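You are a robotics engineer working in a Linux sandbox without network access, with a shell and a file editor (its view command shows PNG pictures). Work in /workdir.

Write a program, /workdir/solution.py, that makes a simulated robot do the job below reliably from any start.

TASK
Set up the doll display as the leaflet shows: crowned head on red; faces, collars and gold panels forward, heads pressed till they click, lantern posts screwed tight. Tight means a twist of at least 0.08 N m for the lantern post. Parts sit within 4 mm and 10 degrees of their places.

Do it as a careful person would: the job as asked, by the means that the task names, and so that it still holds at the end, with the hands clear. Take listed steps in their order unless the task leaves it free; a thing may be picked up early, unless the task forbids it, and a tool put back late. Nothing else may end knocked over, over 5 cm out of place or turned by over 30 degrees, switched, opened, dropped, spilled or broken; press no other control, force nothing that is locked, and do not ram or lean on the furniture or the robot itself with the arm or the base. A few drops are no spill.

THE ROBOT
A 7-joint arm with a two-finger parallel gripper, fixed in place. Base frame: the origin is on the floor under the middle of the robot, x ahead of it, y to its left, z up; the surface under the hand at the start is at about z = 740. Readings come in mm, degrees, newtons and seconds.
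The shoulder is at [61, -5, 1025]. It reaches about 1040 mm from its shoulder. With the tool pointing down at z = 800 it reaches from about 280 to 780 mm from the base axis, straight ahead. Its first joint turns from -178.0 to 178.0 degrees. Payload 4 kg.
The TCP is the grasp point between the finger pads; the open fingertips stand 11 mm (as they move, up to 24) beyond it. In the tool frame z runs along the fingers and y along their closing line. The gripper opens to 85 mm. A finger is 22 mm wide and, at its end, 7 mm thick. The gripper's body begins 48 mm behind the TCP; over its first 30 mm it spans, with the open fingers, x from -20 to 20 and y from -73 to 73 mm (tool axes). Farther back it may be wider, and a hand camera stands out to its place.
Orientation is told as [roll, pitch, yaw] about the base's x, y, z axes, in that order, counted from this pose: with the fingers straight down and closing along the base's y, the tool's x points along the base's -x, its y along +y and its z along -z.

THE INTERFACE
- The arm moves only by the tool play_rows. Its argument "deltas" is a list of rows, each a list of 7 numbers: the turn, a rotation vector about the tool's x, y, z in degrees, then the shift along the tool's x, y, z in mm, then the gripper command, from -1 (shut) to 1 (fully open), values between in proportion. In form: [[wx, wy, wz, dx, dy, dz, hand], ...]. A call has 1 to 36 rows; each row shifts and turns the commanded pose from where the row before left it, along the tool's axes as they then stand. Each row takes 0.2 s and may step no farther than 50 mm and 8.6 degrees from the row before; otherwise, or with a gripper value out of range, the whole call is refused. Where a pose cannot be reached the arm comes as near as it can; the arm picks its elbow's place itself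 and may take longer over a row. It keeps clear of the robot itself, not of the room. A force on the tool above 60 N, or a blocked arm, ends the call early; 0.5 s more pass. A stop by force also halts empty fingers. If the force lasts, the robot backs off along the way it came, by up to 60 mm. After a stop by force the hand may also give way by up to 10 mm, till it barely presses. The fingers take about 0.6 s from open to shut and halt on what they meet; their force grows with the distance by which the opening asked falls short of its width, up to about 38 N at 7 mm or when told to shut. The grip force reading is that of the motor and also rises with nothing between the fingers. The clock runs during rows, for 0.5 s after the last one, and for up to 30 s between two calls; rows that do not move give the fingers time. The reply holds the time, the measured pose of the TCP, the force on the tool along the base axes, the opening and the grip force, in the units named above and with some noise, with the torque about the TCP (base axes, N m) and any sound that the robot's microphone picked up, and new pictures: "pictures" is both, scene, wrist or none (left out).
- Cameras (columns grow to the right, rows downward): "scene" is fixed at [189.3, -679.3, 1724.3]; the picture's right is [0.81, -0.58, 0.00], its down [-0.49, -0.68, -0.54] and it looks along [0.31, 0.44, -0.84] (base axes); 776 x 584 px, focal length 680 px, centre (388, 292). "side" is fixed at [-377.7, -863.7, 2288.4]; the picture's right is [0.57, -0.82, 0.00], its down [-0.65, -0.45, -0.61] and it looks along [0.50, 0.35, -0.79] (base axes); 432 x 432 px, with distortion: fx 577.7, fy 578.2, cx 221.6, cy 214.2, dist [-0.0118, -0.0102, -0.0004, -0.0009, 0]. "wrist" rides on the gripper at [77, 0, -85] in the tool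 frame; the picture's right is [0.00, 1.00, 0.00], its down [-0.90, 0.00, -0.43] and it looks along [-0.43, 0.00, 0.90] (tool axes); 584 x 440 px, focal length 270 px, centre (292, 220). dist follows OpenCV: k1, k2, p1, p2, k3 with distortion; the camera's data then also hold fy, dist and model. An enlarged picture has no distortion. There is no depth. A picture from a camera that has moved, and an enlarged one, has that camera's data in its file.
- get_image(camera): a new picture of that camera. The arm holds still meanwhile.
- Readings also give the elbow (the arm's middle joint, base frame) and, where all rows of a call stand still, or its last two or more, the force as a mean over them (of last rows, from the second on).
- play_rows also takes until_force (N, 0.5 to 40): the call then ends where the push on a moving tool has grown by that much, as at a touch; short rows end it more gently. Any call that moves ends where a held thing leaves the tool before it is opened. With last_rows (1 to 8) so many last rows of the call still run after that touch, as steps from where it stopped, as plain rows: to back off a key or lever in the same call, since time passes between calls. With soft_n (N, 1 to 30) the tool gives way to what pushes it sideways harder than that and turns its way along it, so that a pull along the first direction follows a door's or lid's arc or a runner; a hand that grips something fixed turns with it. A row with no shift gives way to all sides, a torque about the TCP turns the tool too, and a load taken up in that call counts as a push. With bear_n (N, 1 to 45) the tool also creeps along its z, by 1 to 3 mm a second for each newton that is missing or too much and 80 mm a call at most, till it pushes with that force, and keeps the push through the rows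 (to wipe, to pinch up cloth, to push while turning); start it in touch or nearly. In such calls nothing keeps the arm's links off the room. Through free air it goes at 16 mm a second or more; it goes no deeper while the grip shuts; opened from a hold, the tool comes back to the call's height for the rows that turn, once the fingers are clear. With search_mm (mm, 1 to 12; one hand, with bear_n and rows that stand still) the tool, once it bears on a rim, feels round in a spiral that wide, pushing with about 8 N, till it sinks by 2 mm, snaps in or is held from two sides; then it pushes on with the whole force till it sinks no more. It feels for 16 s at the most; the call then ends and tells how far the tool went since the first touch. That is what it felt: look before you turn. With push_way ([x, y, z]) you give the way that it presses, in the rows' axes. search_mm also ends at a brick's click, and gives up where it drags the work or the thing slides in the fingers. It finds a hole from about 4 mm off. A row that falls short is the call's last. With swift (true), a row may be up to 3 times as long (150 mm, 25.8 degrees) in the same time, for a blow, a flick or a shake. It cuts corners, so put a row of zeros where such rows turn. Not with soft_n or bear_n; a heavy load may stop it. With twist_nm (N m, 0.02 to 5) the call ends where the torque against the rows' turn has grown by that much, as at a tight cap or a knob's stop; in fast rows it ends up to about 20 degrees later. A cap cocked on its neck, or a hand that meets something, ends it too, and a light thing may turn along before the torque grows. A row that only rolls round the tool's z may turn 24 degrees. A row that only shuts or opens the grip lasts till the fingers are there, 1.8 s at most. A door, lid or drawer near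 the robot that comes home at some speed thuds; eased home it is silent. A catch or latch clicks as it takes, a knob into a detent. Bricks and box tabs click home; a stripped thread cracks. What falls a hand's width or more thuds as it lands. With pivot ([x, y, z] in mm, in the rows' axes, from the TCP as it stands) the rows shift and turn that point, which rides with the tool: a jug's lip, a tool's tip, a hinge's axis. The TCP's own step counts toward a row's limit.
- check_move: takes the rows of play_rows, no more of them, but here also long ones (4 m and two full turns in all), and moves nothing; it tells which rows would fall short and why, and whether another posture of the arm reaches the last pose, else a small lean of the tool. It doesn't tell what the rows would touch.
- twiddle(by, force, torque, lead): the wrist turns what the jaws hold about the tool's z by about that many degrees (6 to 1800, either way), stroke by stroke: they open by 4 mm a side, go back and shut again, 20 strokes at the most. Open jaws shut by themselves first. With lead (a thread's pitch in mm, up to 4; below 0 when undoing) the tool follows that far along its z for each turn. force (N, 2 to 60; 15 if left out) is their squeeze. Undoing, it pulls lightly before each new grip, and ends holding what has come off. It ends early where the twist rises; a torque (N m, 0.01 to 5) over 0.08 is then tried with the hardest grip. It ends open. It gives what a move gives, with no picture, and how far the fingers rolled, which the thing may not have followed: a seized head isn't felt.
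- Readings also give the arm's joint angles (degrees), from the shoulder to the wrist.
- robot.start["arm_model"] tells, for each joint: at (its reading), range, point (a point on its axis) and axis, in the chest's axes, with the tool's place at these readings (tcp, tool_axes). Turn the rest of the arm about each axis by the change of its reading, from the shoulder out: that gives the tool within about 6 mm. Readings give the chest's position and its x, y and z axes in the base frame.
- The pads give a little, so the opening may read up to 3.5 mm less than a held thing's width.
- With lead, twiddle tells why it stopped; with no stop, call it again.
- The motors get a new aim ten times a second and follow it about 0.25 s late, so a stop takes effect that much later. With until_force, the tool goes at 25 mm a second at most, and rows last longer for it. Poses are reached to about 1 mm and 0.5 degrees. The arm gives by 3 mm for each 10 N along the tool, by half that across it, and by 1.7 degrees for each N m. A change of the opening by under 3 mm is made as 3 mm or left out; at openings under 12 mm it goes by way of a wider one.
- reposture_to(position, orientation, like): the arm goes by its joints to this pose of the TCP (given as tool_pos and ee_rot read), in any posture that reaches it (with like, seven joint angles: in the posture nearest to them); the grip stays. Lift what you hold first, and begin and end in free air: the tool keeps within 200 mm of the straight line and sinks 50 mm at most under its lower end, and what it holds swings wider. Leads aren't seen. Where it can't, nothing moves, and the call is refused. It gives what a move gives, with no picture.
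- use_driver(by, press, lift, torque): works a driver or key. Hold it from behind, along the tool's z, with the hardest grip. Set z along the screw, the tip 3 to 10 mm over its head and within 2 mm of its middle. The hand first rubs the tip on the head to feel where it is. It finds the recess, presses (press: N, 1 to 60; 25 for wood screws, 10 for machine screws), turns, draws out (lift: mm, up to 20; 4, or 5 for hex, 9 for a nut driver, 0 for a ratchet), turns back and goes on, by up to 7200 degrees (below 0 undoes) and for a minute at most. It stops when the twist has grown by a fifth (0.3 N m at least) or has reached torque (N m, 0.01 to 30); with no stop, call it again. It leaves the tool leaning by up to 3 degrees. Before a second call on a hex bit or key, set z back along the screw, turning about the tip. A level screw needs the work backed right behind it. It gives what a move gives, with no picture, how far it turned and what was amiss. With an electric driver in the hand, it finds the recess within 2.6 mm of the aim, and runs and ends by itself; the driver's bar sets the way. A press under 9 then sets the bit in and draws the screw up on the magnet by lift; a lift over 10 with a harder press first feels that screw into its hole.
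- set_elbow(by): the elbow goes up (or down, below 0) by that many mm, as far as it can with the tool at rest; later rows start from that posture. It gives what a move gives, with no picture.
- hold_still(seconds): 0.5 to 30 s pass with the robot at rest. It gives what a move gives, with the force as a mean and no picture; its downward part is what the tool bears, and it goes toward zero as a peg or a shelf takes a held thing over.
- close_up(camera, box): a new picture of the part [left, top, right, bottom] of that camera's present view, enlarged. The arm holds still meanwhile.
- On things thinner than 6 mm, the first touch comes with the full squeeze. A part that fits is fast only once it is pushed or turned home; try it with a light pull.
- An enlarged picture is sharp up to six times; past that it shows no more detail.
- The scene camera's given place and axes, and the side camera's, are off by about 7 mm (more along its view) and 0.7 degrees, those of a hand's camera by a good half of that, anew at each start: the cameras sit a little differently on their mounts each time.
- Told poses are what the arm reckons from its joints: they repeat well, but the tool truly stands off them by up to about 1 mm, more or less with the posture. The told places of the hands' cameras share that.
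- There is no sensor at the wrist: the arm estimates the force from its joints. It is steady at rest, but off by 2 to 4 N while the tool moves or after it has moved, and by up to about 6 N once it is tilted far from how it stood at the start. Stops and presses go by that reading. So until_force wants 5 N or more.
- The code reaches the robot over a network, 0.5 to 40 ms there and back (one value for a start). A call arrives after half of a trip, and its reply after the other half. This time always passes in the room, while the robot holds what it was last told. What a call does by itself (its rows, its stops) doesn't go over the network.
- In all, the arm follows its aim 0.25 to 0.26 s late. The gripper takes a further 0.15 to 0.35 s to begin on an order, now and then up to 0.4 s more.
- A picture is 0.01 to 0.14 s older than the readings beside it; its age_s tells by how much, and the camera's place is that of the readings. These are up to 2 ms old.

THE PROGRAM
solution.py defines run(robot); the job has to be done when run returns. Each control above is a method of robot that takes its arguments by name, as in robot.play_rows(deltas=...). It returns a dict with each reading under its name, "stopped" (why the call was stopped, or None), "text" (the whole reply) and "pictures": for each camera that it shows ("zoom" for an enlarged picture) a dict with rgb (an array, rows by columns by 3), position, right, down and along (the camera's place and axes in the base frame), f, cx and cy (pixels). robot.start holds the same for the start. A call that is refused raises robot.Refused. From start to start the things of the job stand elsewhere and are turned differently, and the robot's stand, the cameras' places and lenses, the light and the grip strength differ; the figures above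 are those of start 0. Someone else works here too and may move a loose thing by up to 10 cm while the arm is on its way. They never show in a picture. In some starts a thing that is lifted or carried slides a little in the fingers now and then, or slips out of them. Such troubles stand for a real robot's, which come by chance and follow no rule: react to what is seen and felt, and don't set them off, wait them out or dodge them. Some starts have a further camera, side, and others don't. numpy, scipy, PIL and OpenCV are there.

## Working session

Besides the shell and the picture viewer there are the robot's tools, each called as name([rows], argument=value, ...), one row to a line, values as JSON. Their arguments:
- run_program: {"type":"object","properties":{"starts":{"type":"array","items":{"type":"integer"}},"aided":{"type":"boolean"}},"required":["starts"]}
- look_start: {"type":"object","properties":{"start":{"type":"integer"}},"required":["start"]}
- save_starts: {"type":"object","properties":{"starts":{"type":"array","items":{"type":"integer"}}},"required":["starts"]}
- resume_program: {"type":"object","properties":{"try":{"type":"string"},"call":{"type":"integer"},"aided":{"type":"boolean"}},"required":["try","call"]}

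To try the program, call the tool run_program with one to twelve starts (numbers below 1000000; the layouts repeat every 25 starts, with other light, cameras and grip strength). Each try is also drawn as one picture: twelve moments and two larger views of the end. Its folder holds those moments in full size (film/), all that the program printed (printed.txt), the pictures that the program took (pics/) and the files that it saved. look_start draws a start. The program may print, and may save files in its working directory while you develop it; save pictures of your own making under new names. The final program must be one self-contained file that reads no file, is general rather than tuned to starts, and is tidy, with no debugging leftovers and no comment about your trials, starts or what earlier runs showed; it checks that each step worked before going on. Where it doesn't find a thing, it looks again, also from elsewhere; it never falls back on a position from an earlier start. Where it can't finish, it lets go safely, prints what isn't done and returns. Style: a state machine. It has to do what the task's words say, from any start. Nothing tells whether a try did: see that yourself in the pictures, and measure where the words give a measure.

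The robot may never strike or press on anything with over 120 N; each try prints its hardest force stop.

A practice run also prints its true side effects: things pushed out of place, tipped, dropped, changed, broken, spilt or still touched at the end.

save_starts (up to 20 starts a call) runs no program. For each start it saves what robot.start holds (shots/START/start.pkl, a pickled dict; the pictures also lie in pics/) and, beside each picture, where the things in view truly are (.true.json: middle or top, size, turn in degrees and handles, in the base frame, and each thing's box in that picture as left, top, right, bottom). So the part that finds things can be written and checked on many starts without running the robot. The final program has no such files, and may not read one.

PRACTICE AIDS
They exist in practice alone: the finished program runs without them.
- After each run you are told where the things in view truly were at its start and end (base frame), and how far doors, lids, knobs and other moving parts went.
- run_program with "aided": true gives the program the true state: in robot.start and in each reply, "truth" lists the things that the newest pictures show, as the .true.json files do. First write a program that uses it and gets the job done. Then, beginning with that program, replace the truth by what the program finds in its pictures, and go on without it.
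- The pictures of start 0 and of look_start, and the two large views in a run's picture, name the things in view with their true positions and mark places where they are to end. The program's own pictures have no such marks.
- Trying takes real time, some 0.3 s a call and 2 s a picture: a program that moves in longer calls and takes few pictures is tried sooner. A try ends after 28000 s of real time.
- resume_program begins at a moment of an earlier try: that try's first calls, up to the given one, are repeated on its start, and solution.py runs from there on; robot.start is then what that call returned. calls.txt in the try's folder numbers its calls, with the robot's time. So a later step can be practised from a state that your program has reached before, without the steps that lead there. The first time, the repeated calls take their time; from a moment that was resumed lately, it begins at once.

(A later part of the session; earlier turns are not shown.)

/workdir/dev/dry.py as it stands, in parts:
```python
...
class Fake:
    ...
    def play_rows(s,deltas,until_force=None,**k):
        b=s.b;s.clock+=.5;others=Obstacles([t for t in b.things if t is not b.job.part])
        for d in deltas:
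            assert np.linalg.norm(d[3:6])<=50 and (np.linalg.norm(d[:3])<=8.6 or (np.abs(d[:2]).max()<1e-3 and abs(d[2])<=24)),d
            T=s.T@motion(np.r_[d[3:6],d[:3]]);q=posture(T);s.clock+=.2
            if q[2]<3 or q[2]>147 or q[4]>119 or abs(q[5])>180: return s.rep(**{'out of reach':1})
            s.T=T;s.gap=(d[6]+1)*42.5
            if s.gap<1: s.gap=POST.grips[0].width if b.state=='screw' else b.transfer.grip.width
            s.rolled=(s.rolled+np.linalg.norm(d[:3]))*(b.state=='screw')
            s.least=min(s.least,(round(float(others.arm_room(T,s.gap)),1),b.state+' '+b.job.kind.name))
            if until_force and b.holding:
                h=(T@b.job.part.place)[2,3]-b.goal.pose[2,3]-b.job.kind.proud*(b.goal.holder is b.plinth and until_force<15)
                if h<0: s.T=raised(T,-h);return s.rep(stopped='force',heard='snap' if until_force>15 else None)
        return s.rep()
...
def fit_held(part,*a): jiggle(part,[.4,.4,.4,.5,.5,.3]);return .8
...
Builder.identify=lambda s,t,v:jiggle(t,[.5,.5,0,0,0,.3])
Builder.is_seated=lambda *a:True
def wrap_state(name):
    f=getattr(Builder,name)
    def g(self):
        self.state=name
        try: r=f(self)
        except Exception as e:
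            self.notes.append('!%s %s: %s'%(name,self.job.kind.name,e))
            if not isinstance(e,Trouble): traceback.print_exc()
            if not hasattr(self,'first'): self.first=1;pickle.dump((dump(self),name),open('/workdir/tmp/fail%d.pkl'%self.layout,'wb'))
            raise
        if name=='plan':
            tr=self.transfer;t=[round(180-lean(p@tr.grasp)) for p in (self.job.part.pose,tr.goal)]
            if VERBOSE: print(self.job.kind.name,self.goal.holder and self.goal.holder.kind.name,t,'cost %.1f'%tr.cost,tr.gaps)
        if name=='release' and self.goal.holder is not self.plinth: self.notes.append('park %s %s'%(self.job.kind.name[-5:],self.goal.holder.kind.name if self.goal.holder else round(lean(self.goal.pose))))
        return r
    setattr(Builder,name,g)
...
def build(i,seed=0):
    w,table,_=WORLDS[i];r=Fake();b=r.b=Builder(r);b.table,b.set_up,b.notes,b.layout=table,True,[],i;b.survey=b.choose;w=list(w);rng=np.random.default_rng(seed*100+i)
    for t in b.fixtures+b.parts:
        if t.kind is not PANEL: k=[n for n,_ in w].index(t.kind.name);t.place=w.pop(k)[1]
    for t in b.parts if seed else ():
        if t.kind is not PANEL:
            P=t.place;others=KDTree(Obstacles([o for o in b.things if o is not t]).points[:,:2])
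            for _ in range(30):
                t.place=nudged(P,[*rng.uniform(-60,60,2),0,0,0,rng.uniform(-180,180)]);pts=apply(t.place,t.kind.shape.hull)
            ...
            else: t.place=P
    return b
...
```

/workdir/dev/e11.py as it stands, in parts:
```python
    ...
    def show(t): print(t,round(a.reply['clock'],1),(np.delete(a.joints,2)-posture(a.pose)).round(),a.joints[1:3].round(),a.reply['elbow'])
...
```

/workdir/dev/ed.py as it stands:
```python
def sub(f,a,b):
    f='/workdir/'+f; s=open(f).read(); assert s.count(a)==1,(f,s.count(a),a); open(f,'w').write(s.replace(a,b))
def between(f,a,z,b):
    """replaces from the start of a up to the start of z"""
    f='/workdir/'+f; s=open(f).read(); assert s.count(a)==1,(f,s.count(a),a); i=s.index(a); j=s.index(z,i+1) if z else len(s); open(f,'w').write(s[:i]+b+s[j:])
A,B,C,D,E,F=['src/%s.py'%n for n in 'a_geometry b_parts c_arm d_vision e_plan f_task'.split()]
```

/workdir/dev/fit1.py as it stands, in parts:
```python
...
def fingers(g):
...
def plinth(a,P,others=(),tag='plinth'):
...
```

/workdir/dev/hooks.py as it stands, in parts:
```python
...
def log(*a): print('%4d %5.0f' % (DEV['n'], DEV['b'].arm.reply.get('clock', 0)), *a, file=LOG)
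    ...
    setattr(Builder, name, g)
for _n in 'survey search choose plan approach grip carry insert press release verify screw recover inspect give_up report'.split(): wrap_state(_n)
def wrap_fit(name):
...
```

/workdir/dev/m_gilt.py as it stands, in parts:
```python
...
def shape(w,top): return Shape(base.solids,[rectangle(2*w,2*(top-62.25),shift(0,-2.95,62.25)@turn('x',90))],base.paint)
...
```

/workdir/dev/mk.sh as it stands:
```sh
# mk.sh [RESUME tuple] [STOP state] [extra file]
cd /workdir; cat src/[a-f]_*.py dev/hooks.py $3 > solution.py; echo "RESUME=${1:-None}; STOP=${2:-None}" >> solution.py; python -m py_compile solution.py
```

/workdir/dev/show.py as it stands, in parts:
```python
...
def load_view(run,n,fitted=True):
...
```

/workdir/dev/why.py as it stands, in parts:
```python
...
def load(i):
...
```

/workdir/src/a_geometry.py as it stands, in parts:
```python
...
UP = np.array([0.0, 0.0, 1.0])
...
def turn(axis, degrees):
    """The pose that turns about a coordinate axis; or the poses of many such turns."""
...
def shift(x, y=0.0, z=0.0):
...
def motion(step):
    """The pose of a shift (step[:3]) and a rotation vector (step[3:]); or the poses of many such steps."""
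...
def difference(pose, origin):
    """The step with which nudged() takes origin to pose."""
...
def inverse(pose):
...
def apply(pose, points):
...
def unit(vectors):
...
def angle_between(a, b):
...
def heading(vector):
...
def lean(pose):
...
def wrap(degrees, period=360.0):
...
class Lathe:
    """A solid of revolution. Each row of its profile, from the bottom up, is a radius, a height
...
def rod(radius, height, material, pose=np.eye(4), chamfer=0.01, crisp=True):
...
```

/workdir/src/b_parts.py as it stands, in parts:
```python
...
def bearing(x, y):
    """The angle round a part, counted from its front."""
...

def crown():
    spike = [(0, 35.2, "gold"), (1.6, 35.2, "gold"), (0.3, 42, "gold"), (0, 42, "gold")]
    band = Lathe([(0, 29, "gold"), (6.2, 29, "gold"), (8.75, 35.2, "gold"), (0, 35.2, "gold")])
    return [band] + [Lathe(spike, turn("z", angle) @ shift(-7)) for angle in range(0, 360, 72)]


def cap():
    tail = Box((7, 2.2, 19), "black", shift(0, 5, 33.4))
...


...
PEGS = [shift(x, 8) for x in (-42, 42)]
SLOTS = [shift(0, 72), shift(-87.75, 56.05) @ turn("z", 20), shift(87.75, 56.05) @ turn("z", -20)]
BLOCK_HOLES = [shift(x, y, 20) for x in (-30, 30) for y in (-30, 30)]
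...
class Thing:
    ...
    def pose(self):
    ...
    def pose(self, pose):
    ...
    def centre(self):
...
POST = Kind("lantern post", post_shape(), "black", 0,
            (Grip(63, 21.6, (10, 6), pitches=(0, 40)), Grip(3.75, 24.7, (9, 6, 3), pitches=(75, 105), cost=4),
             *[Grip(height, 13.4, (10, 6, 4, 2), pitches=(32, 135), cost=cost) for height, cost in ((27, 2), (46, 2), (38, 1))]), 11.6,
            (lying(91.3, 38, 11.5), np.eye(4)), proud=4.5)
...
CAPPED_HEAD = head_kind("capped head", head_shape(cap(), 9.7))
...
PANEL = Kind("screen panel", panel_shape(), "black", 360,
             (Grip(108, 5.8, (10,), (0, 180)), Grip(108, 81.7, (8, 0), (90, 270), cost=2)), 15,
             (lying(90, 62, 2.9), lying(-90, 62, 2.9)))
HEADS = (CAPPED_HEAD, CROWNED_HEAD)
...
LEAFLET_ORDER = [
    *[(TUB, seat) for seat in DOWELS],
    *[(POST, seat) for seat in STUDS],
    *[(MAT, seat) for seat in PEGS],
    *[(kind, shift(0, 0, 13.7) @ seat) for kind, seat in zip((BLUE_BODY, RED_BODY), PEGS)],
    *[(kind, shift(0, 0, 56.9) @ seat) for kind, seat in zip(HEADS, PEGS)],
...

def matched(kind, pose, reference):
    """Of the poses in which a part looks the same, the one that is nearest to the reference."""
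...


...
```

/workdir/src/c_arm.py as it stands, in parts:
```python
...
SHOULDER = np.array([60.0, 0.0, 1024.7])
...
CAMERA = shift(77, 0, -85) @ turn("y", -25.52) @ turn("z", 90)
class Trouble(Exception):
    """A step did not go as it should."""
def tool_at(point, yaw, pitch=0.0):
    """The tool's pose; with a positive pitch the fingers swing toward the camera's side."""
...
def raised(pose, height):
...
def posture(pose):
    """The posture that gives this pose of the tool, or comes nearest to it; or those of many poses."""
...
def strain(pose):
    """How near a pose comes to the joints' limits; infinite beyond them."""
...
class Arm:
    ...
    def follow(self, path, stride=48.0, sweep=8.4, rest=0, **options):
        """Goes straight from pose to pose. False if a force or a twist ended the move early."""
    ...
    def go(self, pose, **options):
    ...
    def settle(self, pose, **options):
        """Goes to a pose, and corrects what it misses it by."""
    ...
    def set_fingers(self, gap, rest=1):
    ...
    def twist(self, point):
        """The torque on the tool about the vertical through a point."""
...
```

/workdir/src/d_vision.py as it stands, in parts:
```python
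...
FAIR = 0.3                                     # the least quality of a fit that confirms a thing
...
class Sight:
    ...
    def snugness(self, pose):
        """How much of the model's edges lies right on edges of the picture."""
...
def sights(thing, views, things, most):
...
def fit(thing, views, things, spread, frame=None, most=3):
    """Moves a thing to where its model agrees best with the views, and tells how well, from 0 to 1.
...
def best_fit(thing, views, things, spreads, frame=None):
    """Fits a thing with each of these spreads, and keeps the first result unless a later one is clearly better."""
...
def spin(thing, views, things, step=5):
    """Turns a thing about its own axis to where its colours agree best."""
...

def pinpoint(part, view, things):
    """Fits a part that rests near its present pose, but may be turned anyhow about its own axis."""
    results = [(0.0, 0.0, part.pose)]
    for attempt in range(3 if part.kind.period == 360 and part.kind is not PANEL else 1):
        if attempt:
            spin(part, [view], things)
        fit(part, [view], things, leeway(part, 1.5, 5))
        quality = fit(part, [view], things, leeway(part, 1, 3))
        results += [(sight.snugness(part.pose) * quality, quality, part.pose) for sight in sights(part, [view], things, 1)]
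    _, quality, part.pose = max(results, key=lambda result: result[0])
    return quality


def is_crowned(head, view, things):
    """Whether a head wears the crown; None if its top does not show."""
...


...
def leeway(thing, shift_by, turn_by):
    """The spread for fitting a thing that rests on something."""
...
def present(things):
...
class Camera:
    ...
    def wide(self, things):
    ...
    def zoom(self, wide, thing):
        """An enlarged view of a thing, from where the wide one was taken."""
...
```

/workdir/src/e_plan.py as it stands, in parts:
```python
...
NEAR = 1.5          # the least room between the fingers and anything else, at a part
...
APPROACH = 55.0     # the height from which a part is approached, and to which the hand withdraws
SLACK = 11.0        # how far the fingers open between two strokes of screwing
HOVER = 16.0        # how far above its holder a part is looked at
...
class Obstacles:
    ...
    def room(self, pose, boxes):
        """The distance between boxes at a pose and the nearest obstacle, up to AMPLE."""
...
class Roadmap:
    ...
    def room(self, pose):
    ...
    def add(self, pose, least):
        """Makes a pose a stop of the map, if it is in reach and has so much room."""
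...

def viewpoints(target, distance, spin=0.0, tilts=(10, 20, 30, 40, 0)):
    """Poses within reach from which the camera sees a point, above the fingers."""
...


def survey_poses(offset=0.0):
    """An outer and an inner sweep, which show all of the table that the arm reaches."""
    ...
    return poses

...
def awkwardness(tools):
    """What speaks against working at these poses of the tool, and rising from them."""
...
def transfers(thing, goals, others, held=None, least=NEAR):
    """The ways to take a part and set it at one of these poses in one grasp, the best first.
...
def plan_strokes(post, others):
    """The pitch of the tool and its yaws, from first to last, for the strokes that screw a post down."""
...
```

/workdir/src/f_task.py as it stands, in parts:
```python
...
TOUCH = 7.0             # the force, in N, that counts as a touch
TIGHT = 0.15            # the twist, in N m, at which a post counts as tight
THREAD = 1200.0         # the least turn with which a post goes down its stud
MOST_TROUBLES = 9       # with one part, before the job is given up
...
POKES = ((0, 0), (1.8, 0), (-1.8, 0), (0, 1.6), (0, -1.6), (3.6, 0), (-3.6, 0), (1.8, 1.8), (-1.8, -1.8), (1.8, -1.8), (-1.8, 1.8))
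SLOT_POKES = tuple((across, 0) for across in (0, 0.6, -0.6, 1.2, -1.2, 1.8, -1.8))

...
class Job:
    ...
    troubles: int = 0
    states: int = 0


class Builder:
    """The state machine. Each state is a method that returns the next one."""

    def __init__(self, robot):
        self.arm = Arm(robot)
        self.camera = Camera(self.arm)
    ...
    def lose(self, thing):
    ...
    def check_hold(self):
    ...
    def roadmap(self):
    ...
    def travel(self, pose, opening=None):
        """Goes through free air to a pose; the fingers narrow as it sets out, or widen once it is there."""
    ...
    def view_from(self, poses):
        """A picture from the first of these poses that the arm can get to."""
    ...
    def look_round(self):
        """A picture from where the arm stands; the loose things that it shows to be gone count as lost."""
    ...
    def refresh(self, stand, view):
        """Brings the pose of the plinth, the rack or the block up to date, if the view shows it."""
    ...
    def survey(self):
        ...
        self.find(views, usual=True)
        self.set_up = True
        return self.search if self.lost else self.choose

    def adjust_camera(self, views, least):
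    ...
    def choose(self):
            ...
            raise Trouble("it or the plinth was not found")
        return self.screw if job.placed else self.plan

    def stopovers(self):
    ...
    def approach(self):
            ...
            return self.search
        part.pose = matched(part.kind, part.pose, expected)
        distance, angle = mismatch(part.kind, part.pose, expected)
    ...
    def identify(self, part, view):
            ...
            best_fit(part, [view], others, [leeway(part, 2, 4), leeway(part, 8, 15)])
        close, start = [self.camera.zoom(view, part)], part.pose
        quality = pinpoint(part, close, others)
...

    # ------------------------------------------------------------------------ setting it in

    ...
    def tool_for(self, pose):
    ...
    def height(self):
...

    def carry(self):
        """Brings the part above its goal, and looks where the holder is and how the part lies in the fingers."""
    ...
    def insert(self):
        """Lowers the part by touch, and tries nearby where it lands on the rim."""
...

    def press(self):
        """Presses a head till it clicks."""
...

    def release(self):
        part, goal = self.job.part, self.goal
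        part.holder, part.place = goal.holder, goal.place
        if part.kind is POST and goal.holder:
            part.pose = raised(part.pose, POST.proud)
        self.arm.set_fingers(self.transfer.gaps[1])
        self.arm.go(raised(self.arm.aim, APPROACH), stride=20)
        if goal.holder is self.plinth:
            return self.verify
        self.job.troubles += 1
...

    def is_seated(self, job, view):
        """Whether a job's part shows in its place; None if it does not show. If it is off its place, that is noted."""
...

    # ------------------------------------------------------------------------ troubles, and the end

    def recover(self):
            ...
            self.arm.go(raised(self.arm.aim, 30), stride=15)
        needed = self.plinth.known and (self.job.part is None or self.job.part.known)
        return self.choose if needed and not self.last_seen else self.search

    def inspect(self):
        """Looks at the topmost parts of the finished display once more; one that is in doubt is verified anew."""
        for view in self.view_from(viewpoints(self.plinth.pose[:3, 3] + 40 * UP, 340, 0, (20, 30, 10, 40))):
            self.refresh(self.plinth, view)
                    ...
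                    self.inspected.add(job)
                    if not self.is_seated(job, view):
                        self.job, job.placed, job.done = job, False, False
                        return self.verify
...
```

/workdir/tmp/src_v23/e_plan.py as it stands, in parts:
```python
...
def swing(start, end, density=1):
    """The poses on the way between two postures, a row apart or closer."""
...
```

```bash
cd /workdir && cp -r src tmp/src_v25 && python - <<'E'
import sys; sys.path.insert(0,'dev')
from ed import *
sub(B,'turn("z", angle) @ shift(-7))','turn("z", angle) @ shift(0, -7))')
E
cat > dev/t_pin.py <<'E'
from show import *
for run in sys.argv[1:]:
    F=pickle.load(open('/workdir/runs/%s/v/fits.pkl'%run,'rb'));seen=set()
    L=[l.split() for l in open('/workdir/runs/%s/log.txt'%run) if ('pinpoint' in l or ' fit ' in l) and ('head' in l or 'body' in l)]
    for w in L:
        n=int(w[0]);name=w[3]+' '+w[4]
        if n in seen: continue
        seen.add(n);before,after=[(f[2],f[3]) for f in F if f[0]==n and f[1]==name][0]
        v,T=load_view(run,n,False);T=present(T);t=min([o for o in T if o.kind.name==name],key=lambda o:np.linalg.norm(o.pose[:3,3]-before[:3,3]));O=[o for o in T if o is not t];out=[]
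        for a in (0,None,20,72,-72,180):
            t.pose=after@turn('z',a or 0)
            if a is None: spin(t,[v],O)
            fit(t,[v],O,leeway(t,1.5,5));q=fit(t,[v],O,leeway(t,1,3));out.append('%4.0f %2.0f %.1f|'%(heading((inverse(after)@t.pose)[:3,0]),100*q,sights(t,[v],O,1)[0].snugness(t.pose)))
        print(run[9:],n,w[2][:3],name[:4],'ax%3.0f'%angle_between(v.eye-t.centre,t.pose[:3,2]),*out)
E
(python dev/t_pin.py 025_start0 025_start27 > /tmp/a.txt & python dev/t_pin.py 025_start39 025_start44  > /tmp/b.txt; wait); cat /tmp/a.txt /tmp/b.txt
```

```text
0 281 pin blue ax 26   -0 91 5.2|    0 91 5.2|    0 94 5.2|   60 84 5.0|  -60 84 4.8|  180 78 4.5|
0 295 fit blue ax 28   -0 99 6.6|   -0 97 6.5|    1 96 5.4|   60 91 6.1|  -60 90 6.2|  179 83 5.3|
0 298 pin red  ax 27   -0 93 5.3|   -0 94 5.3|    0 93 5.2|   60 86 5.0|  -60 80 5.3|  180 81 4.4|
0 313 fit red  ax 27   -0 96 6.1|   -0 97 6.1|    0 96 5.3|   60 92 5.8|  -60 86 6.2| -180 82 4.9|
0 317 pin capp ax 82   -0 74 5.0|   -0 74 4.9|    0 74 5.0|   65 55 4.5|  -65 60 4.7| -172 51 3.9|
0 320 pin capp ax 83   -0 72 5.1|   -0 72 5.1|   -0 72 5.1|   66 53 4.7|  -65 60 4.6| -176 48 3.8|
0 337 fit capp ax 61   -0 69 4.8|   -0 70 4.8|   20 54 3.6|   72 49 4.1|  -70 62 3.9|  180 51 3.3|
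0 341 pin crow ax 28    0 63 4.4|    0 64 4.4|    0 62 4.4|   72 59 4.6|  -72 63 4.1| -179 50 2.3|
0 344 pin crow ax 30   -0 66 4.6|   -0 66 4.6|   -0 64 4.7|   72 60 4.8|  -72 63 4.4|  179 50 2.5|
0 362 fit crow ax  8   -0 59 5.1|   -0 59 5.2|   18 48 2.5|   72 56 5.1|  -72 58 4.9|  179 51 2.0|
0 504 fit capp ax  8    0 62 4.4|  -13 61 4.2|   20 53 3.9|   71 51 3.7|  -72 57 3.3| -178 51 3.1|
0 505 fit crow ax  8   -0 54 5.4|   -0 55 5.3|   25 46 2.4|   72 52 5.1|  -72 51 5.4|  177 45 1.8|
27 299 pin blue ax 28   -0 81 4.4|   -0 81 4.3|    1 81 3.7|   59 70 4.9|  -62 69 4.8|  178 75 4.5|
27 313 fit blue ax 29    0 91 5.7|    0 91 5.7|    2 90 5.1|   60 75 5.7|  -61 73 5.6|  180 79 5.9|
27 317 pin red  ax 28   -0 98 4.8|    0 95 5.0|    3 89 3.9|   60 93 4.6|  -60 85 4.9|  179 85 4.7|
27 333 fit red  ax 29    0 97 5.9|    0 99 6.0|   24 72 3.5|   60 93 6.0|  -60 86 6.0| -180 83 4.7|
27 336 pin capp ax 62    0 72 5.3|    0 73 5.3|   10 68 5.2|   70 56 5.5|  -54 65 4.5| -173 56 5.0|
27 339 pin capp ax 63    0 72 5.2|    0 74 5.2|    5 71 5.0|   69 55 5.4|  -55 66 4.5| -170 57 4.7|
27 355 pin capp ax 37    0 73 5.0|   -0 75 4.9|    0 73 4.9|   69 60 4.4|  -69 68 4.4| -171 62 4.2|
27 380 fit capp ax 13   -0 71 4.4|  -97 68 4.3|   19 64 4.4|   72 60 4.6|  -67 69 4.3| -177 66 4.1|
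27 384 pin crow ax 88    0 56 6.2|    0 56 6.2|    0 57 6.2|   71 42 6.1|  -72 52 5.7| -149 48 5.1|
27 387 pin crow ax 87    0 56 6.0|    0 55 6.0|    0 59 6.0|   72 44 5.9|  -72 55 5.6| -152 48 4.6|
27 399 pin crow ax 15    2 64 4.5|   74 62 4.7|    2 63 4.5|   74 63 4.7|  -70 61 4.6| -178 49 2.4|
27 416 fit crow ax  4    3 57 5.0|   75 58 4.9|   17 46 3.1|   75 58 4.9|  -69 56 4.9|  179 51 2.1|
39 308 pin blue ax 34   -1 90 4.2|   -0 92 4.1|   -0 93 3.8|   61 86 4.7|  -59 88 4.5| -178 80 3.6|
39 324 fit blue ax 36   -0 94 6.0|   -0 93 5.9|    0 94 5.9|   60 88 5.6|  -60 88 5.6|  179 80 5.1|
39 327 pin red  ax 28    0 94 3.9|   -0 93 4.0|    1 91 3.8|   59 77 4.6|  -61 79 4.5|  180 84 4.5|
39 330 pin red  ax 28   -0 91 4.6|    0 93 4.5|    4 87 3.2|   62 76 3.5|  -61 80 4.8| -180 84 4.5|
39 343 fit red  ax 30    0 94 5.0|    0 96 5.2|    1 94 5.0|   60 75 5.3|  -61 75 5.8|  179 80 5.8|
39 347 pin capp ax 85    0 70 5.3|    0 69 5.3|    0 70 5.3|   63 52 5.0|  -65 60 5.2| -170 50 4.5|
39 352 pin capp ax 31    0 82 4.4|    0 82 4.3|    0 81 4.3|   67 67 3.4|  -80 69 3.5| -174 66 3.6|
39 376 fit capp ax  7    0 72 3.8|   -1 71 3.9|   18 67 3.4|   71 62 3.7|  -73 68 3.8| -177 62 3.4|
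39 380 pin crow ax 40    0 66 5.5|    0 66 5.5|    0 66 5.6|   72 59 5.3|  -72 64 5.4|  180 51 2.9|
39 383 pin crow ax 41    0 66 5.5|    0 66 5.5|    0 66 5.5|   72 59 5.3|  -72 63 5.2| -176 51 2.8|
39 400 pin crow ax 27   -1 62 4.7|   -1 60 4.7|   19 44 2.4|   71 60 4.6|  -73 55 4.8|  178 41 1.8|
39 418 fit crow ax 27   -1 68 4.4|   33 51 2.1|   20 47 2.4|   71 67 4.5|  -73 63 4.8|  178 47 2.4|
39 647 fit capp ax 21   -0 73 4.0|  -81 65 3.0|   18 64 3.1|   71 57 3.1|  -71 65 3.2| -179 57 2.7|
39 648 fit crow ax  4    0 59 5.1|    0 58 5.1|   26 47 2.0|   72 54 5.1|  -72 57 5.0|  179 43 1.8|
44 307 pin blue ax 26    0 94 5.0|   -0 95 5.0|    0 94 5.1|   60 88 5.0|  -60 90 4.7| -180 82 4.3|
44 322 fit blue ax 27   -0 95 6.2|   -0 95 6.3|   -0 95 6.1|   60 90 5.6|  -60 88 5.9|  180 83 5.1|
44 325 pin red  ax 31   -0 92 5.3|    0 91 5.2|    1 91 4.8|   60 87 5.6|  -67 78 4.0| -180 85 5.1|
44 340 fit red  ax 33   -0 92 6.2|   -0 93 6.1|    0 91 5.4|   60 85 5.7|  -78 77 3.6|  180 85 5.9|
44 343 pin capp ax 38    1 71 3.6|   -3 69 3.5|   21 73 3.9|   68 66 4.0|  -72 69 3.8|  178 56 3.3|
44 346 pin capp ax115    0 54 5.4|    0 54 5.5|    0 54 5.4|   65 42 5.3|  -68 45 5.2| -173 46 4.9|
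44 351 pin capp ax 89   -0 70 5.7|   -0 68 5.6|    3 72 5.2|   69 51 5.3|  -68 55 4.7| -173 50 4.2|
44 369 fit capp ax 68   -0 77 5.0|    0 76 5.0|   12 68 4.3|   71 56 4.0|  -71 65 4.0| -178 57 3.7|
44 372 pin crow ax113    0 65 5.9|    0 65 5.9|    0 66 6.0|   72 49 6.0|  -72 60 5.8| -163 52 5.0|
44 388 pin crow ax 93    1 57 6.0|    1 58 6.0|    1 57 6.0|   72 45 5.7|  -71 53 5.7| -168 49 3.9|
44 412 fit crow ax 71    0 59 4.1|    0 60 4.1|   14 47 3.3|   72 46 4.2|  -72 55 3.8| -179 45 2.8|
44 574 fit capp ax 22    0 71 4.2| -103 64 3.0|   17 63 3.0|   73 55 3.3|  -73 64 3.1|  178 56 3.6|
44 575 fit crow ax  7    1 57 5.3|    1 57 5.3|   17 48 2.2|   73 54 5.4|  -71 55 5.3|  180 47 1.7|
```

```bash
cd /workdir && cp tmp/src_v25/b_parts.py src/b_parts.py && python - <<'E'
import sys; sys.path.insert(0,'dev')
from ed import *
between(B,'def crown():','def cap():','''def crown():
    spikes = rod(7.5, 7, "any", shift(0, 0, 35.2), crisp=False)
    return [Lathe([(0, 29, "gold"), (6.2, 29, "gold"), (8.75, 35.2, "gold"), (0, 35.2, "gold")]), spikes]


''')
sub(B,'SLOTS = [shift(0, 72), shift(-87.75, 56.05) @ turn("z", 20), shift(87.75, 56.05) @ turn("z", -20)]','SLOTS = [shift(-87.75, 56.05) @ turn("z", 20), shift(0, 72), shift(87.75, 56.05) @ turn("z", -20)]')
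between(B,'def matched(',None,'''def twist_between(pose, reference):
    """The turn about its own z that brings a pose nearest to the reference."""
    between = inverse(pose) @ reference
    return heading([between[0, 0] + between[1, 1], between[1, 0] - between[0, 1]])


def matched(period, pose, reference):
    """Of the poses in which a part of this period looks the same, the one that is nearest to the reference."""
    angle = twist_between(pose, reference)
    return pose @ turn("z", angle - (wrap(angle, period) if period else 0))


def mismatch(kind, pose, reference):
    """The distance and the angle between two poses of a part, as far as they show."""
    middles = [apply(p, (0, 0, kind.shape.centre[2])) for p in (pose, reference)]
    return np.linalg.norm(np.subtract(*middles)), np.linalg.norm(difference(matched(kind.period, pose, reference), reference)[3:])
''')
between(D,'def pinpoint(','def is_crowned(','''def pinpoint(part, view, things):
    """Fits a part that rests near its present pose, but may be turned anyhow about its own axis."""
    end_on = part.kind in HEADS and angle_between(view.eye - part.centre, part.pose[:3, 2]) < 45
    for _ in range(2 if part.kind.period == 360 and part.kind is not PANEL else 0):
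        if not end_on:
            spin(part, [view], things)
        fit(part, [view], things, leeway(part, 1.5, 5))
    return fit(part, [view], things, leeway(part, 1, 3))


''')
between(E,'def viewpoints(','def survey_poses(','''def viewpoints(target, distance, spin=0.0, tilts=(10, 20, 30, 40, 0), rolls=(0,)):
    """Poses within reach from which the camera sees a point, above the fingers."""
    for tilt, roll in itertools.product(tilts, rolls):
        tool = turn("z", heading(target - SHOULDER)) @ turn("x", roll) @ tool_at((0, 0, 0), 180, tilt) @ turn("z", spin)
        tool = shift(*target - apply(tool @ CAMERA, distance * unit(np.array([0, -0.3, 1.0])))) @ tool
        if np.isfinite(strain(tool)) and lean(tool) > 115:
            yield tool


def front_views(seat, target, distance, spin=0.0):
    """Viewpoints of a point; those come first that look down on it at a slant, from the front of a seat."""
    poses = viewpoints(target, distance, spin, range(-20, 56, 5), range(-50, 51, 10))
    return sorted(poses, key=lambda pose: angle_between((pose @ CAMERA)[:3, 3] - target, UP - 0.9 * seat[:3, 1]) + 5 * strain(pose))


''')
sub(F,'THREAD = 1200.0         # the least turn with which a post goes down its stud','THREAD = 1700.0         # the turn in which a post goes down its stud')
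sub(F,'TIGHT = 0.15            # the twist, in N m, at which a post counts as tight','TIGHT = 0.08            # the twist, in N m, at which a post counts as tight')
sub(F,'SLOT_POKES = tuple((across, 0) for across in (0, 0.6, -0.6, 1.2, -1.2, 1.8, -1.8))','SLOT_POKES = (0, 0.9, -0.9, 1.8, -1.8, 2.7, -2.7)')
sub(F,'''        self.set_up = True
''','''        self.set_up = True
        self.jobs[-3:] = sorted(self.jobs[-3:], key=lambda job: job.seat[0, 3] * apply(inverse(self.plinth.pose), SHOULDER)[0])
''')
sub(F,'''        return self.screw if job.placed else self.plan
''','''        if job.placed:
            return self.screw if job.kind is POST else self.turn_head
        return self.plan
''')
sub(F,'part.pose = matched(part.kind, part.pose, expected)','part.pose = matched(part.kind.period, part.pose, expected)')
between(F,'        close, start = [self.camera.zoom(view, part)], part.pose','    # ------------------------------------------------------------------------ setting it in','''        close = self.camera.zoom(view, part)
        if pinpoint(part, close, others) < FAIR:
            self.lose(part)
        elif part.kind in HEADS and is_crowned(part, close, others) == (part.kind is CAPPED_HEAD):
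            other = next(other for other in self.parts if other.kind in HEADS and other is not part)
            if other.holder is not self.plinth:
                part.holder, part.place, other.holder, other.place = other.holder, other.place, part.holder, part.place
                raise Trouble("it was the other head")

    def reach_down(self, tool):
        """Lowers the open fingers round a part."""
        self.arm.settle(raised(tool, 24), stride=30)
        if not self.arm.go(tool, stride=5, until_force=TOUCH + 2) and self.arm.pose[2, 3] > tool[2, 3] + 2.5:
            raise Trouble("the fingers met something on their way down")

    def pinch(self, width):
        """Shuts the fingers; opens them again unless they close on something of this width."""
        opening = self.arm.opening
        self.arm.set_fingers(0)
        if not -4.5 < self.arm.gap - width < 2.5:
            self.arm.set_fingers(opening)
            raise Trouble("the fingers did not close on it as they should")

    def grip(self):
        """Takes the part, which the pads centre and square between them, and lifts it."""
        arm, part, grasp = self.arm, self.job.part, self.transfer.grasp
        self.reach_down(part.pose @ grasp)
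        self.pinch(self.transfer.grip.width)
        missed = difference(inverse(arm.pose) @ part.pose @ grasp, np.eye(4))
        part.holder, part.place = arm, motion(missed * [1, 0, 1, 0, 1, 0]) @ inverse(grasp)
        arm.go(raised(arm.aim, APPROACH), stride=25)
        self.check_hold()
        return self.carry

''')
between(F,'    def carry(self):','    def press(self):','''    def is_free(self, tool):
        return np.isfinite(strain(tool)) and self.roadmap().room(tool) > NEAR

    def carry(self):
        """Brings the part above its goal, and looks where the holder is and how the part lies in the fingers.
        A panel is held a little forward, where it stands out from its black slot."""
        part, holder, grip = self.job.part, self.goal.holder, self.transfer.grip
        hover, forward = (self.tool_for(raised(self.goal.pose, self.lead + HOVER) @ shift(0, y)) for y in (0, -20))
        self.travel(forward if part.kind is PANEL and self.is_free(forward) else hover)
        view = self.look_round()
        self.refresh(holder, view)
        if self.last_seen:
            return self.search
        quality = fit_held(part, self.camera.zoom(view, part), self.things, grip)
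        self.check_hold()
        if quality < FAIR:
            raise Trouble("it could not be made out in the fingers")
        change = np.abs(difference(self.tool_for(self.goal.pose), self.transfer.goal @ self.transfer.grasp))
        if change[:3].max() > 6 or change[3:].max() > 7:
            return self.plan
        return self.slot_in if part.kind is PANEL and holder else self.insert

    def lower(self, home):
        """Lowers the part by touch. True if it comes within this height of its goal."""
        for force in (TOUCH, TOUCH, TOUCH + 5):
            self.arm.go(raised(self.arm.aim, -self.height() - 3), stride=2.5, until_force=force)
            self.check_hold()
            if self.height() < home or abs(self.height() - self.lead) < 1.5:
                break
        return self.height() < home

    def insert(self):
        """Sets the part in, and tries nearby where it lands on the rim."""
        arm, kind, final = self.arm, self.job.kind, self.goal.holder is self.plinth
        arm.clicked, along = False, self.goal.pose[:3, 3] - (arm.pose @ self.camera.mount)[:3, 3]
        for poke in POKES:
            goal = shift(*apply(turn("z", heading(along)), (*poke, 0))) @ self.goal.pose
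            arm.settle(raised(self.tool_for(goal), self.lead + 3), stride=10)
            if self.lower(kind.proud * final + 2.5):
                return self.press if kind in HEADS and final else self.release
            stuck = self.height() < self.lead - 2.5
            arm.go(raised(arm.aim, self.lead + 3 - self.height()), stride=10)
            if stuck:
                break
        raise Trouble("it did not go into its place")

    def slot_in(self):
        """Dips a corner of the leaning panel into its slot, slides it to the slot's end and rights it there.
        Held by its faces, the panel is slid on till it swivels in the fingers; that takes up any error in its swing."""
        arm, part, grip = self.arm, self.job.part, self.transfer.grip

        def tool(angle, inward, depth, across=0.0):
            side = np.sign(angle)
            edge = side * PANEL.shape.bounds[1, 0]
            rim = self.goal.pose @ shift(edge - side * inward, across, self.lead)
            return self.tool_for(rim @ turn("y", angle) @ shift(-edge, 0, -depth))

        def leans():
            for angle in (15, 11, 8, 5):
                yield from sorted((angle, -angle), key=lambda angle: awkwardness(tool(angle, 6, 0)))

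        angle = next((angle for angle in leans() if self.is_free(tool(angle, 6, -7)) and self.is_free(tool(angle, -6, -7))), None)
        if angle is None:
            raise Trouble("there is no room to lean it")
        depth, swivel = min(5, 0.7 * abs(angle)), 2.2 * np.sign(angle) * (grip is PANEL.grips[0])
        for across in SLOT_POKES:
            arm.settle(tool(angle, 6, -7, across), stride=10)
            dipped = arm.go(tool(angle, 6, depth, across), stride=2.5, until_force=TOUCH)
            self.check_hold()
            if dipped:
                part.place = part.place @ shift(0, 0, grip.height) @ turn("y", swivel) @ shift(0, 0, -grip.height)
                arm.follow([tool(share * (angle + swivel), -1.3, depth, across) for share in (1, 0.7, 0.4, 0.01)], stride=3, sweep=2)
                if self.lower(6):
                    return self.release
                break
        arm.go(raised(arm.aim, HOVER + depth), stride=10)
        raise Trouble("it did not go into its place")

''')
between(F,'    def is_seated(self, job, view):','    # ------------------------------------------------------------------------ troubles, and the end','''    def is_seated(self, job, close):
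        """Whether a job's part shows in its place, where a head may face any way; None if it does not show.
        If it is off its place, that is noted."""
        part, kind, period = job.part, job.kind, job.kind.period * (job.kind not in HEADS)
        seat = part.pose = matched(period, self.plinth.pose @ raised(job.seat, POST.proud * (kind is POST)), part.pose)
        if kind is PANEL:
            quality = best_fit(part, [close], self.things, [(1, 1.5, 1, 2, 1, 1), (8, 1.5, 5, 2, 7, 1)], raised(seat, 60))
        else:
            quality = fit(part, [close], self.things, (1.5, 1.5, 2, 2, 2, 4 * (kind.period > 0)))
        seat = matched(period, seat, part.pose)
        distance, angle = mismatch(kind, part.pose, seat)
        if quality >= FAIR and (distance > (5.5 if kind is PANEL else 3.5) or angle > 8):
            return False
        part.pose = seat
        return True if quality >= FAIR else None

    def verify(self):
        """Looks whether the part sits in its place: from where the hand is, and from the front if that leaves a doubt."""
        job, part, seated = self.job, self.job.part, None
        if job.kind not in (*HEADS, PANEL):
            view = self.camera.wide(self.things)
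            fit(self.plinth, [view], self.things, leeway(self.plinth, 2, 1))
            seated = self.is_seated(job, self.camera.zoom(view, part))
        for distance, turn_by in ((250, 0), (290, 40)):
            for view in () if seated else self.view_from(front_views(self.plinth.pose @ job.seat, part.centre, distance, turn_by)):
                self.refresh(self.plinth, view)
                if self.last_seen:
                    return self.search
                close = self.camera.zoom(view, part)
                if job.kind in HEADS:
                    spin(part, [close], self.things)
                seated = self.is_seated(job, close)
        job.placed, job.turned = bool(seated), 0
        if seated is None:
            self.lose(part)
        if not seated:
            raise Trouble("it does not sit in its place")
        job.done = abs(twist_between(part.place, job.seat)) < 5.5 if job.kind in HEADS else job.kind is not POST
        self.doubted.clear()
        return self.choose

    def turn_head(self):
        """Turns a head that has clicked in toward the front, by as much as one grasp allows."""
        arm, head = self.arm, self.job.part
        amiss = twist_between(head.place, self.job.seat)
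        goals = ([head.pose @ turn("z", np.clip(amiss, -most, most))] for most in (60, 30, 15))
        transfer = next((transfer for goal in goals for transfer in transfers(head, goal, self.others)), None)
        if transfer is None:
            raise Trouble("there is no room to turn it")
        self.travel(raised(head.pose @ transfer.grasp, APPROACH), transfer.gaps[0])
        self.reach_down(head.pose @ transfer.grasp)
        self.pinch(transfer.grip.width)
        arm.go(transfer.goal @ transfer.grasp, sweep=4)
        head.pose = transfer.goal
        arm.set_fingers(transfer.gaps[1])
        arm.go(raised(arm.aim, APPROACH), stride=20)
        return self.verify

    def screw(self):
        """Turns a post down by its cup, stroke by stroke, till it holds against the fingers."""
        arm, job, post, grip = self.arm, self.job, self.job.part, POST.grips[0]
        pitch, yaws = plan_strokes(post, self.others)
        grasp = grip.tool(yaws[0], pitch)
        self.travel(raised(post.pose @ grasp, APPROACH), grip.width + SLACK)
        self.refresh(self.plinth, self.look_round())
        if self.last_seen:
            return self.search
        start = raised(post.pose @ grasp, -POST.proud / 2)
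        angles, sweep = (yaws[0] - yaws[1:], 8.4) if pitch else (yaws[0] - yaws[:0:-3][::-1], 23.0)

        def roll(angles, rest=0):
            """Turns the hand about the post, and tells the twist that it then feels."""
            if not arm.follow([arm.aim @ inverse(grasp) @ turn("z", angle) @ grasp for angle in angles], sweep=sweep, rest=rest):
                raise Trouble("the hand was stopped as it turned")
            return arm.twist(post.centre)

        def holds():
            """Compares the twist in a short stroke with that on the way back. Single readings scatter too much to tell."""
            held = np.mean([roll([-4], rest=2) for _ in range(7)])
            arm.set_fingers(grip.width + SLACK)
            return held - np.mean([roll([4], rest=2) for _ in range(7)]) > TIGHT

        self.reach_down(start)
        while job.turned < 2 * THREAD:
            self.pinch(grip.width)
            if job.turned > THREAD:
                if holds():
                    post.pose, job.done = raised(post.pose, -POST.proud), True
                    arm.go(raised(start, APPROACH), stride=20)
                    return self.choose
                self.pinch(grip.width)
            roll(-angles)
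            arm.set_fingers(grip.width + SLACK)
            roll(angles)
            arm.settle(start)
            job.turned += angles[-1]
        raise Trouble("it did not get tight")

''')
sub(F,'''        needed = self.plinth.known and (self.job.part is None or self.job.part.known)
        return self.choose if needed and not self.last_seen else self.search
''','''        if self.last_seen or not self.plinth.known or self.job.part and not self.job.part.known:
            return self.search
        return self.verify if self.job.placed else self.choose
''')
sub(F,"for view in self.view_from(viewpoints(self.plinth.pose[:3, 3] + 40 * UP, 340, 0, (20, 30, 10, 40))):","for view in self.view_from(front_views(self.plinth.pose, self.plinth.pose[:3, 3] + 40 * UP, 380)):")
sub(F,"if not self.is_seated(job, view):\n                        self.job, job.placed, job.done = job, False, False","if not self.is_seated(job, self.camera.zoom(view, job.part)):\n                        self.job, job.done = job, False")
sub('dev/hooks.py',"'survey search choose plan approach grip carry insert press release verify screw recover inspect give_up report'","'survey search choose plan approach grip carry insert slot_in press release verify turn_head screw recover inspect give_up report'")
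sub('dev/dry.py',"carry insert press","carry insert slot_in press")
E
sed -n '70,200p' dev/dry.py; cat dev/all.sh
```

```text
if __name__=='__main__':
    seed=int(sys.argv[1]);print_=print
    for i in map(int,sys.argv[2:]):
        b=build(i,seed);t0=time.process_time();print=print_ if VERBOSE else lambda *a,**k:None
        b.run();print=print_;notes=[n if (c:=b.notes.count(n))==1 else '%s x%d'%(n,c) for n in dict.fromkeys(b.notes)]
        print(i,'ok' if all(j.done for j in b.jobs) else 'FAIL','sim %d cpu %d'%(b.arm.robot.clock,time.process_time()-t0),'least',*b.arm.robot.least,'|','; '.join(notes),flush=True)
cd /workdir/dev; (python dry.py ${1:-0} $(seq 0 2 24) > /tmp/d0.txt 2>&1 & python dry.py ${1:-0} $(seq 1 2 23) > /tmp/d1.txt 2>&1; wait); cat /tmp/d0.txt /tmp/d1.txt | sort -n | cut -c1-220
```

```bash
cd /workdir && python - <<'E'
import sys; sys.path.insert(0,'dev')
from ed import *
sub(F,'''        if job.placed:
            return self.screw if job.kind is POST else self.turn_head
        return self.plan
''','''        return self.verify if job.placed else self.plan
''')
sub(F,'''    states: int = 0

''','''    states: int = 0

    @property
    def proud(self):
        """How far a post still stands above its seat."""
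        return POST.proud * max(0.0, 1 - self.turned / THREAD) * (self.kind is POST)

''')
between(F,'    def release(self):','    def is_seated(','''    def release(self):
        job, goal = self.job, self.goal
        job.placed, job.turned = goal.holder is self.plinth, 0
        job.part.holder, job.part.place = goal.holder, raised(goal.place, job.proud * job.placed)
        self.arm.set_fingers(self.transfer.gaps[1])
        self.arm.go(raised(self.arm.aim, APPROACH), stride=20)
        return self.verify if job.placed else self.plan

''')
sub(F,'raised(job.seat, POST.proud * (kind is POST))','raised(job.seat, job.proud)')
between(F,'        job.placed, job.turned = bool(seated), 0','    def turn_head(','''        job.placed = bool(seated)
        if seated is None:
            self.lose(part)
        if not seated:
            raise Trouble("it does not sit in its place")
        self.doubted.clear()
        if job.kind is POST:
            return self.screw
        if job.kind in HEADS and abs(twist_between(part.place, job.seat)) > 5.5:
            return self.turn_head
        job.done = True
        return self.choose

''')
sub(F,'start = raised(post.pose @ grasp, -POST.proud / 2)','start = raised(post.pose @ grasp, POST.proud / 2 - job.proud)')
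sub(F,'while job.turned < 2 * THREAD:','for _ in range(int(THREAD / angles[-1]) + 6):')
sub(F,'post.pose, job.done = raised(post.pose, -POST.proud), True','post.place, job.done = job.seat, True')
sub(F,'''        if self.last_seen or not self.plinth.known or self.job.part and not self.job.part.known:
            return self.search
        return self.verify if self.job.placed else self.choose
''','''        needed = self.plinth.known and (self.job.part is None or self.job.part.known)
        return self.choose if needed and not self.last_seen else self.search
''')
sub(F,'self.job, job.done = job, False','self.job, job.done = job, False')
sub('dev/dry.py','Builder.is_seated=lambda *a:True','Builder.is_seated=lambda *a:True\ndef spin(*a): pass')
sub('dev/dry.py',"    for t in b.parts if seed else ():","    b.jobs[-3:] = sorted(b.jobs[-3:], key=lambda job: job.seat[0, 3] * apply(inverse(b.plinth.pose), SHOULDER)[0])\n    for t in b.parts if seed else ():")
sub('dev/dry.py',"        if name=='release' and","        if name=='slot_in': self.notes.append('lean %d%s'%(self.lean,'w'*(self.transfer.grip.width>50)))\n        if name=='release' and")
sub('dev/dry.py',"            s.T=T;s.gap","            if b.state=='slot_in' and until_force and not getattr(s,'dip',0)==b.job.states+1000*id(b.job): s.dip=b.job.states+1000*id(b.job);b.lean=round(lean(T@b.job.part.place))\n            s.T=T;s.gap")
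sub('dev/dry.py',"def spin(*a): pass","def spin(*a): pass\n_fv=front_views;FV=[]\ndef front_views(seat,target,*a):\n    r=_fv(seat,target,*a);d=(r[0]@CAMERA)[:3,3]-target;FV.append(round(90-angle_between(d,-seat[:3,1])));return r")
sub('dev/dry.py',"'; '.join(notes),flush=True)","'; '.join(notes),'front',*FV,flush=True);FV.clear()")
E
grep -n "job.states\|MOST_STATES" src/f_task.py; time bash dev/all.sh
```

```text
9:MOST_STATES = 90        # likewise
50:        while state and self.job.troubles <= MOST_TROUBLES and self.job.states <= MOST_STATES:
51:            self.job.states += 1
0 ok sim 542 cpu 9 least 2.8 screw lantern post | park  post 91; lean 15 x3 front 22 22 29 21 30 17
1 ok sim 511 cpu 5 least 1.3 press crowned head | lean 15 x3 front 31 22 21 29 32 25
2 ok sim 598 cpu 10 least 2.8 grip capped head | park  head 90; lean 15 x3 front 40 42 40 42 38 28
3 ok sim 535 cpu 6 least 2.1 grip lantern post | lean 15 x3 front 22 22 29 21 30 17
4 FAIL sim 352 cpu 23 least 2.0 grip lantern post | park  post 91; !plan crowned head: there is no room to grasp it x10 front 31
5 ok sim 525 cpu 6 least 2.7 grip lantern post | lean 15 x3 front 25 22 28 28 31 30
6 ok sim 618 cpu 7 least 1.6 grip blue body | park  post 91; lean 15 x3 front 40 40 43 40 41 40
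7 ok sim 634 cpu 12 least 2.6 insert capped head | park  post 91; park  head block x2; lean 15w; lean 15 x2 front 44 43 42 44 41 43
8 ok sim 523 cpu 6 least 2.1 grip crowned head | lean 15 x3 front 22 30 27 29 31 24
9 ok sim 544 cpu 7 least 2.6 insert crowned head | park  post 91; park  head block; lean 15w; lean 15 x2 front 41 40 44 43 40 41
10 ok sim 539 cpu 9 least 1.6 grip capped head | park  head 90; lean 15 x3 front 26 24 21 30 32 32
11 ok sim 567 cpu 11 least 2.2 insert lantern post | park  post 91; park  head 90; lean 15 x3 front 21 29 29 27 30 22
12 ok sim 569 cpu 8 least 1.9 insert green tree | park  post 91; park  head 90; lean 15 x3 front 28 22 34 32 35 27
13 ok sim 521 cpu 6 least 2.0 grip lantern post | lean 15 x3 front 22 22 34 21 35 26
14 ok sim 663 cpu 8 least -1.1 insert mat | park mat 0; park  head block; lean 15 x3 front 38 41 40 40 41 38
15 ok sim 602 cpu 6 least 2.7 grip lantern post | lean 15w; lean 15 x2 front 43 43 39 44 41 43
16 ok sim 523 cpu 7 least 3.0 grip lantern post | park  head 90; lean 15 x3 front 22 22 29 21 30 22
17 ok sim 536 cpu 6 least 2.9 grip lantern post | lean 15 x3 front 31 29 31 34 36 30
18 ok sim 512 cpu 6 least 2.5 insert mat | lean 15w; lean 15 x2 front 32 34 33 33 36 33
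19 ok sim 657 cpu 11 least 1.7 press capped head | park  post 91; park  head 90; lean 15 x3 front 41 43 39 43 40 41
20 ok sim 574 cpu 12 least 2.3 grip lantern post | park  post 91 x2; lean 15 x3 front 21 29 33 33 36 28
21 ok sim 626 cpu 9 least 1.3 grip capped head | park  post 91; lean 15 x3 front 41 43 39 43 40 43
22 ok sim 599 cpu 13 least 1.9 press capped head | park  post 91; park  head 90 x2; lean 15 x3 front 28 21 34 32 35 27
23 ok sim 542 cpu 7 least 2.1 grip lantern post | park  post 91; lean 15w; lean 15 x2 front 30 22 28 28 31 24
24 ok sim 696 cpu 14 least 2.0 grip lantern post | park  head 90; lean 15 x2; lean 8 front 4 4 17 14 17 -1
real	2m20.443s
user	3m57.587s
sys	0m0.289s
```

```bash
cd /workdir && cat > dev/t_front.py <<'E'
from dry import *
for i in range(25):
    b=build(i);P=b.plinth.pose;out=[]
    for seat,h in ((LEAFLET_ORDER[8][1],18),(LEAFLET_ORDER[9][1],18),(SLOTS[0],62),(SLOTS[2],62)):
        S=P@seat;c=apply(S,(0,0,h));t0=time.time()
        def f(spins,w):
            poses=[p for s in spins for p in viewpoints(c,250,s,range(-20,56,5),range(-50,51,10))]
            p=min(poses,key=lambda p:angle_between((p@CAMERA)[:3,3]-c,UP-.9*S[:3,1])+w*strain(p));d=(p@CAMERA)[:3,3]-c
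            return round(90-angle_between(d,-S[:3,1]))
        out.append('%d/%d'%(f([0],2),f([0,60,-60,120,-120],2)))
    print(i,'r %.0f'%np.hypot(*(P[:2,3]-SHOULDER[:2])),'yaw %.0f'%wrap(heading(P[:3,1])-heading(P[:3,3]-SHOULDER)),*out,end=' | ' if i%2==0 else '\n')
E
cd dev; python t_front.py
```

```text
0 r 501 yaw -1 22/45 22/44 34/45 34/40 | 1 r 535 yaw -12 31/43 27/45 31/44 36/43
2 r 588 yaw -116 40/40 42/42 40/40 38/38 | 3 r 517 yaw -1 27/45 27/44 34/45 35/45
4 r 558 yaw -12 35/43 27/45 31/44 36/43 | 5 r 507 yaw -8 30/40 22/44 27/44 31/43
6 r 658 yaw -94 40/40 40/40 43/43 42/42 | 7 r 595 yaw 63 44/42 43/43 41/41 42/42
8 r 520 yaw 10 27/45 30/40 36/43 32/44 | 9 r 491 yaw 78 41/43 40/40 40/42 44/44
10 r 509 yaw -14 31/43 29/45 31/44 32/43 | 11 r 546 yaw 3 26/44 27/45 35/45 34/45
12 r 553 yaw -2 27/45 27/44 34/45 35/45 | 13 r 554 yaw 1 27/44 27/45 35/45 34/45
14 r 677 yaw -107 39/39 41/41 40/40 35/35 | 15 r 660 yaw -65 43/43 43/42 42/42 41/43
16 r 536 yaw -2 27/45 27/44 34/45 35/45 | 17 r 563 yaw -12 35/43 34/45 31/44 36/43
18 r 607 yaw 6 32/44 34/40 40/43 38/40 | 19 r 607 yaw -69 41/41 43/43 39/40 40/40
20 r 571 yaw 6 31/44 34/45 36/43 32/45 | 21 r 705 yaw -69 41/41 43/43 39/40 40/43
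22 r 564 yaw -3 32/45 26/44 34/45 35/45 | 23 r 541 yaw -7 34/45 27/44 32/45 36/43
24 r 714 yaw 180 9/9 9/9 17/17 17/17 | 
```

```bash
cd /workdir && ls shots | head -40 | tr '\n' ' '; python - <<'E'
import sys,glob,json; sys.path.insert(0,'dev')
from dry import *
for i in (24,2,14):
    f=glob.glob('shots/%d/**/*scene*.true.json'%i,recursive=True)[0];J=json.load(open(f));J=J if isinstance(J,list) else J.get('things',J)
    print(i,[t for t in J if 'plinth' in str(t)][0]); b=build(i);print(b.plinth.pose[:3,3],heading(b.plinth.pose[:3,0]),f)
E
```

```text
0 1 10 11 12 13 14 15 16 17 18 19 2 20 21 22 23 24 3 4 5 6 7 8 9 24 {'name': 'doll plinth', 'centre': [774.0, -9.0, 768.0], 'size': [320.0, 180.0, 56.0], 'yaw': 89.0, 'tilt': 0, 'foot_top_z': [740.0, 796.0], 'box': [244, 258, 393, 390]}
[774.  -9. 764.] 89.0 shots/24/pics/000_scene.true.json
2 {'name': 'doll plinth', 'centre': [595.0, 244.0, 768.0], 'size': [320.0, 180.0, 56.0], 'yaw': 179.0, 'tilt': 0, 'foot_top_z': [740.0, 796.0], 'box': [248, 205, 427, 300]}
[595. 244. 764.] 179.0 shots/2/pics/000_scene.true.json
14 {'name': 'doll plinth', 'centre': [734.0, 67.0, 768.0], 'size': [320.0, 180.0, 56.0], 'yaw': 168.0, 'tilt': 0, 'foot_top_z': [740.0, 796.0], 'box': [342, 204, 523, 299]}
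[733.6  67.8 764. ] 168.6191780937026 shots/14/pics/000_scene.true.json
```

```bash
cd /workdir && python - <<'E'
import sys; sys.path.insert(0,'dev')
from ed import *
between(E,'def front_views(','def survey_poses(','''def front_views(thing, distance, spins=(0, 60, -60, 120, -120)):
    """Viewpoints of a thing. Those come first that look down on it at a slant and from its front; a panel's back will do too."""
    poses = np.array([pose for spin in spins for pose in viewpoints(thing.centre, distance, spin, range(-20, 56, 8), range(-50, 51, 10))])
    rays = (inverse(thing.pose) @ poses @ CAMERA)[:, :3, 3] - thing.kind.shape.centre
    aside = np.abs(bearing(rays[:, 0], rays[:, 1]))
    cost = np.abs(angle_between(rays, UP) - 42) + 0.15 * aside + 40 * np.sin(np.radians(aside)) * (thing.kind is PANEL)
    return poses[np.argsort(cost + 2 * strain(poses) + np.abs(posture(poses)[:, 5]) / 30)]


''')
sub(F,'''        for distance, turn_by in ((250, 0), (290, 40)):
            for view in () if seated else self.view_from(front_views(self.plinth.pose @ job.seat, part.centre, distance, turn_by)):''','''        for distance, spins in ((250, (0, 60, -60, 120, -120)), (300, (30, -30, 90, -90))):
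            for view in () if seated else self.view_from(front_views(Thing(job.kind, job.seat, self.plinth), distance, spins)):''')
sub(F,'front_views(self.plinth.pose, self.plinth.pose[:3, 3] + 40 * UP, 380)','front_views(self.plinth, 400, (0, 60, -60))')
sub(E,'def front_views(thing, distance, spins=(0, 60, -60, 120, -120)):','def front_views(thing, distance, spins):')
between('dev/dry.py','def front_views(','def wrap_state','''def front_views(t,*a):
    r=_fv(t,*a);d=(inverse(t.pose)@r[0]@CAMERA)[:3,3]-t.kind.shape.centre;FV.append('%d@%d'%(angle_between(d,UP),bearing(*d[:2])));return r
''')
E
cd dev; python dry.py 0 24 2 & python dry.py 0 0 21; wait
```

```text
0 ok sim 584 cpu 9 least 2.8 screw lantern post | park  post 91; lean 15 x3 front 42@-32 42@34 41@1 47@0 41@0 43@-54
24 ok sim 695 cpu 14 least 1.9 press capped head | park  head 90; lean 15 x2; lean 8 front 40@91 40@-91 41@169 12@0 41@-168 41@-106
21 ok sim 619 cpu 9 least 2.0 release pink tree | park  post 91; lean 15 x3 front 41@-2 40@1 36@0 40@-1 40@-2 41@-3
2 ok sim 601 cpu 10 least 2.8 grip capped head | park  head 90; lean 15 x3 front 40@16 41@8 40@3 41@0 36@1 40@19
```

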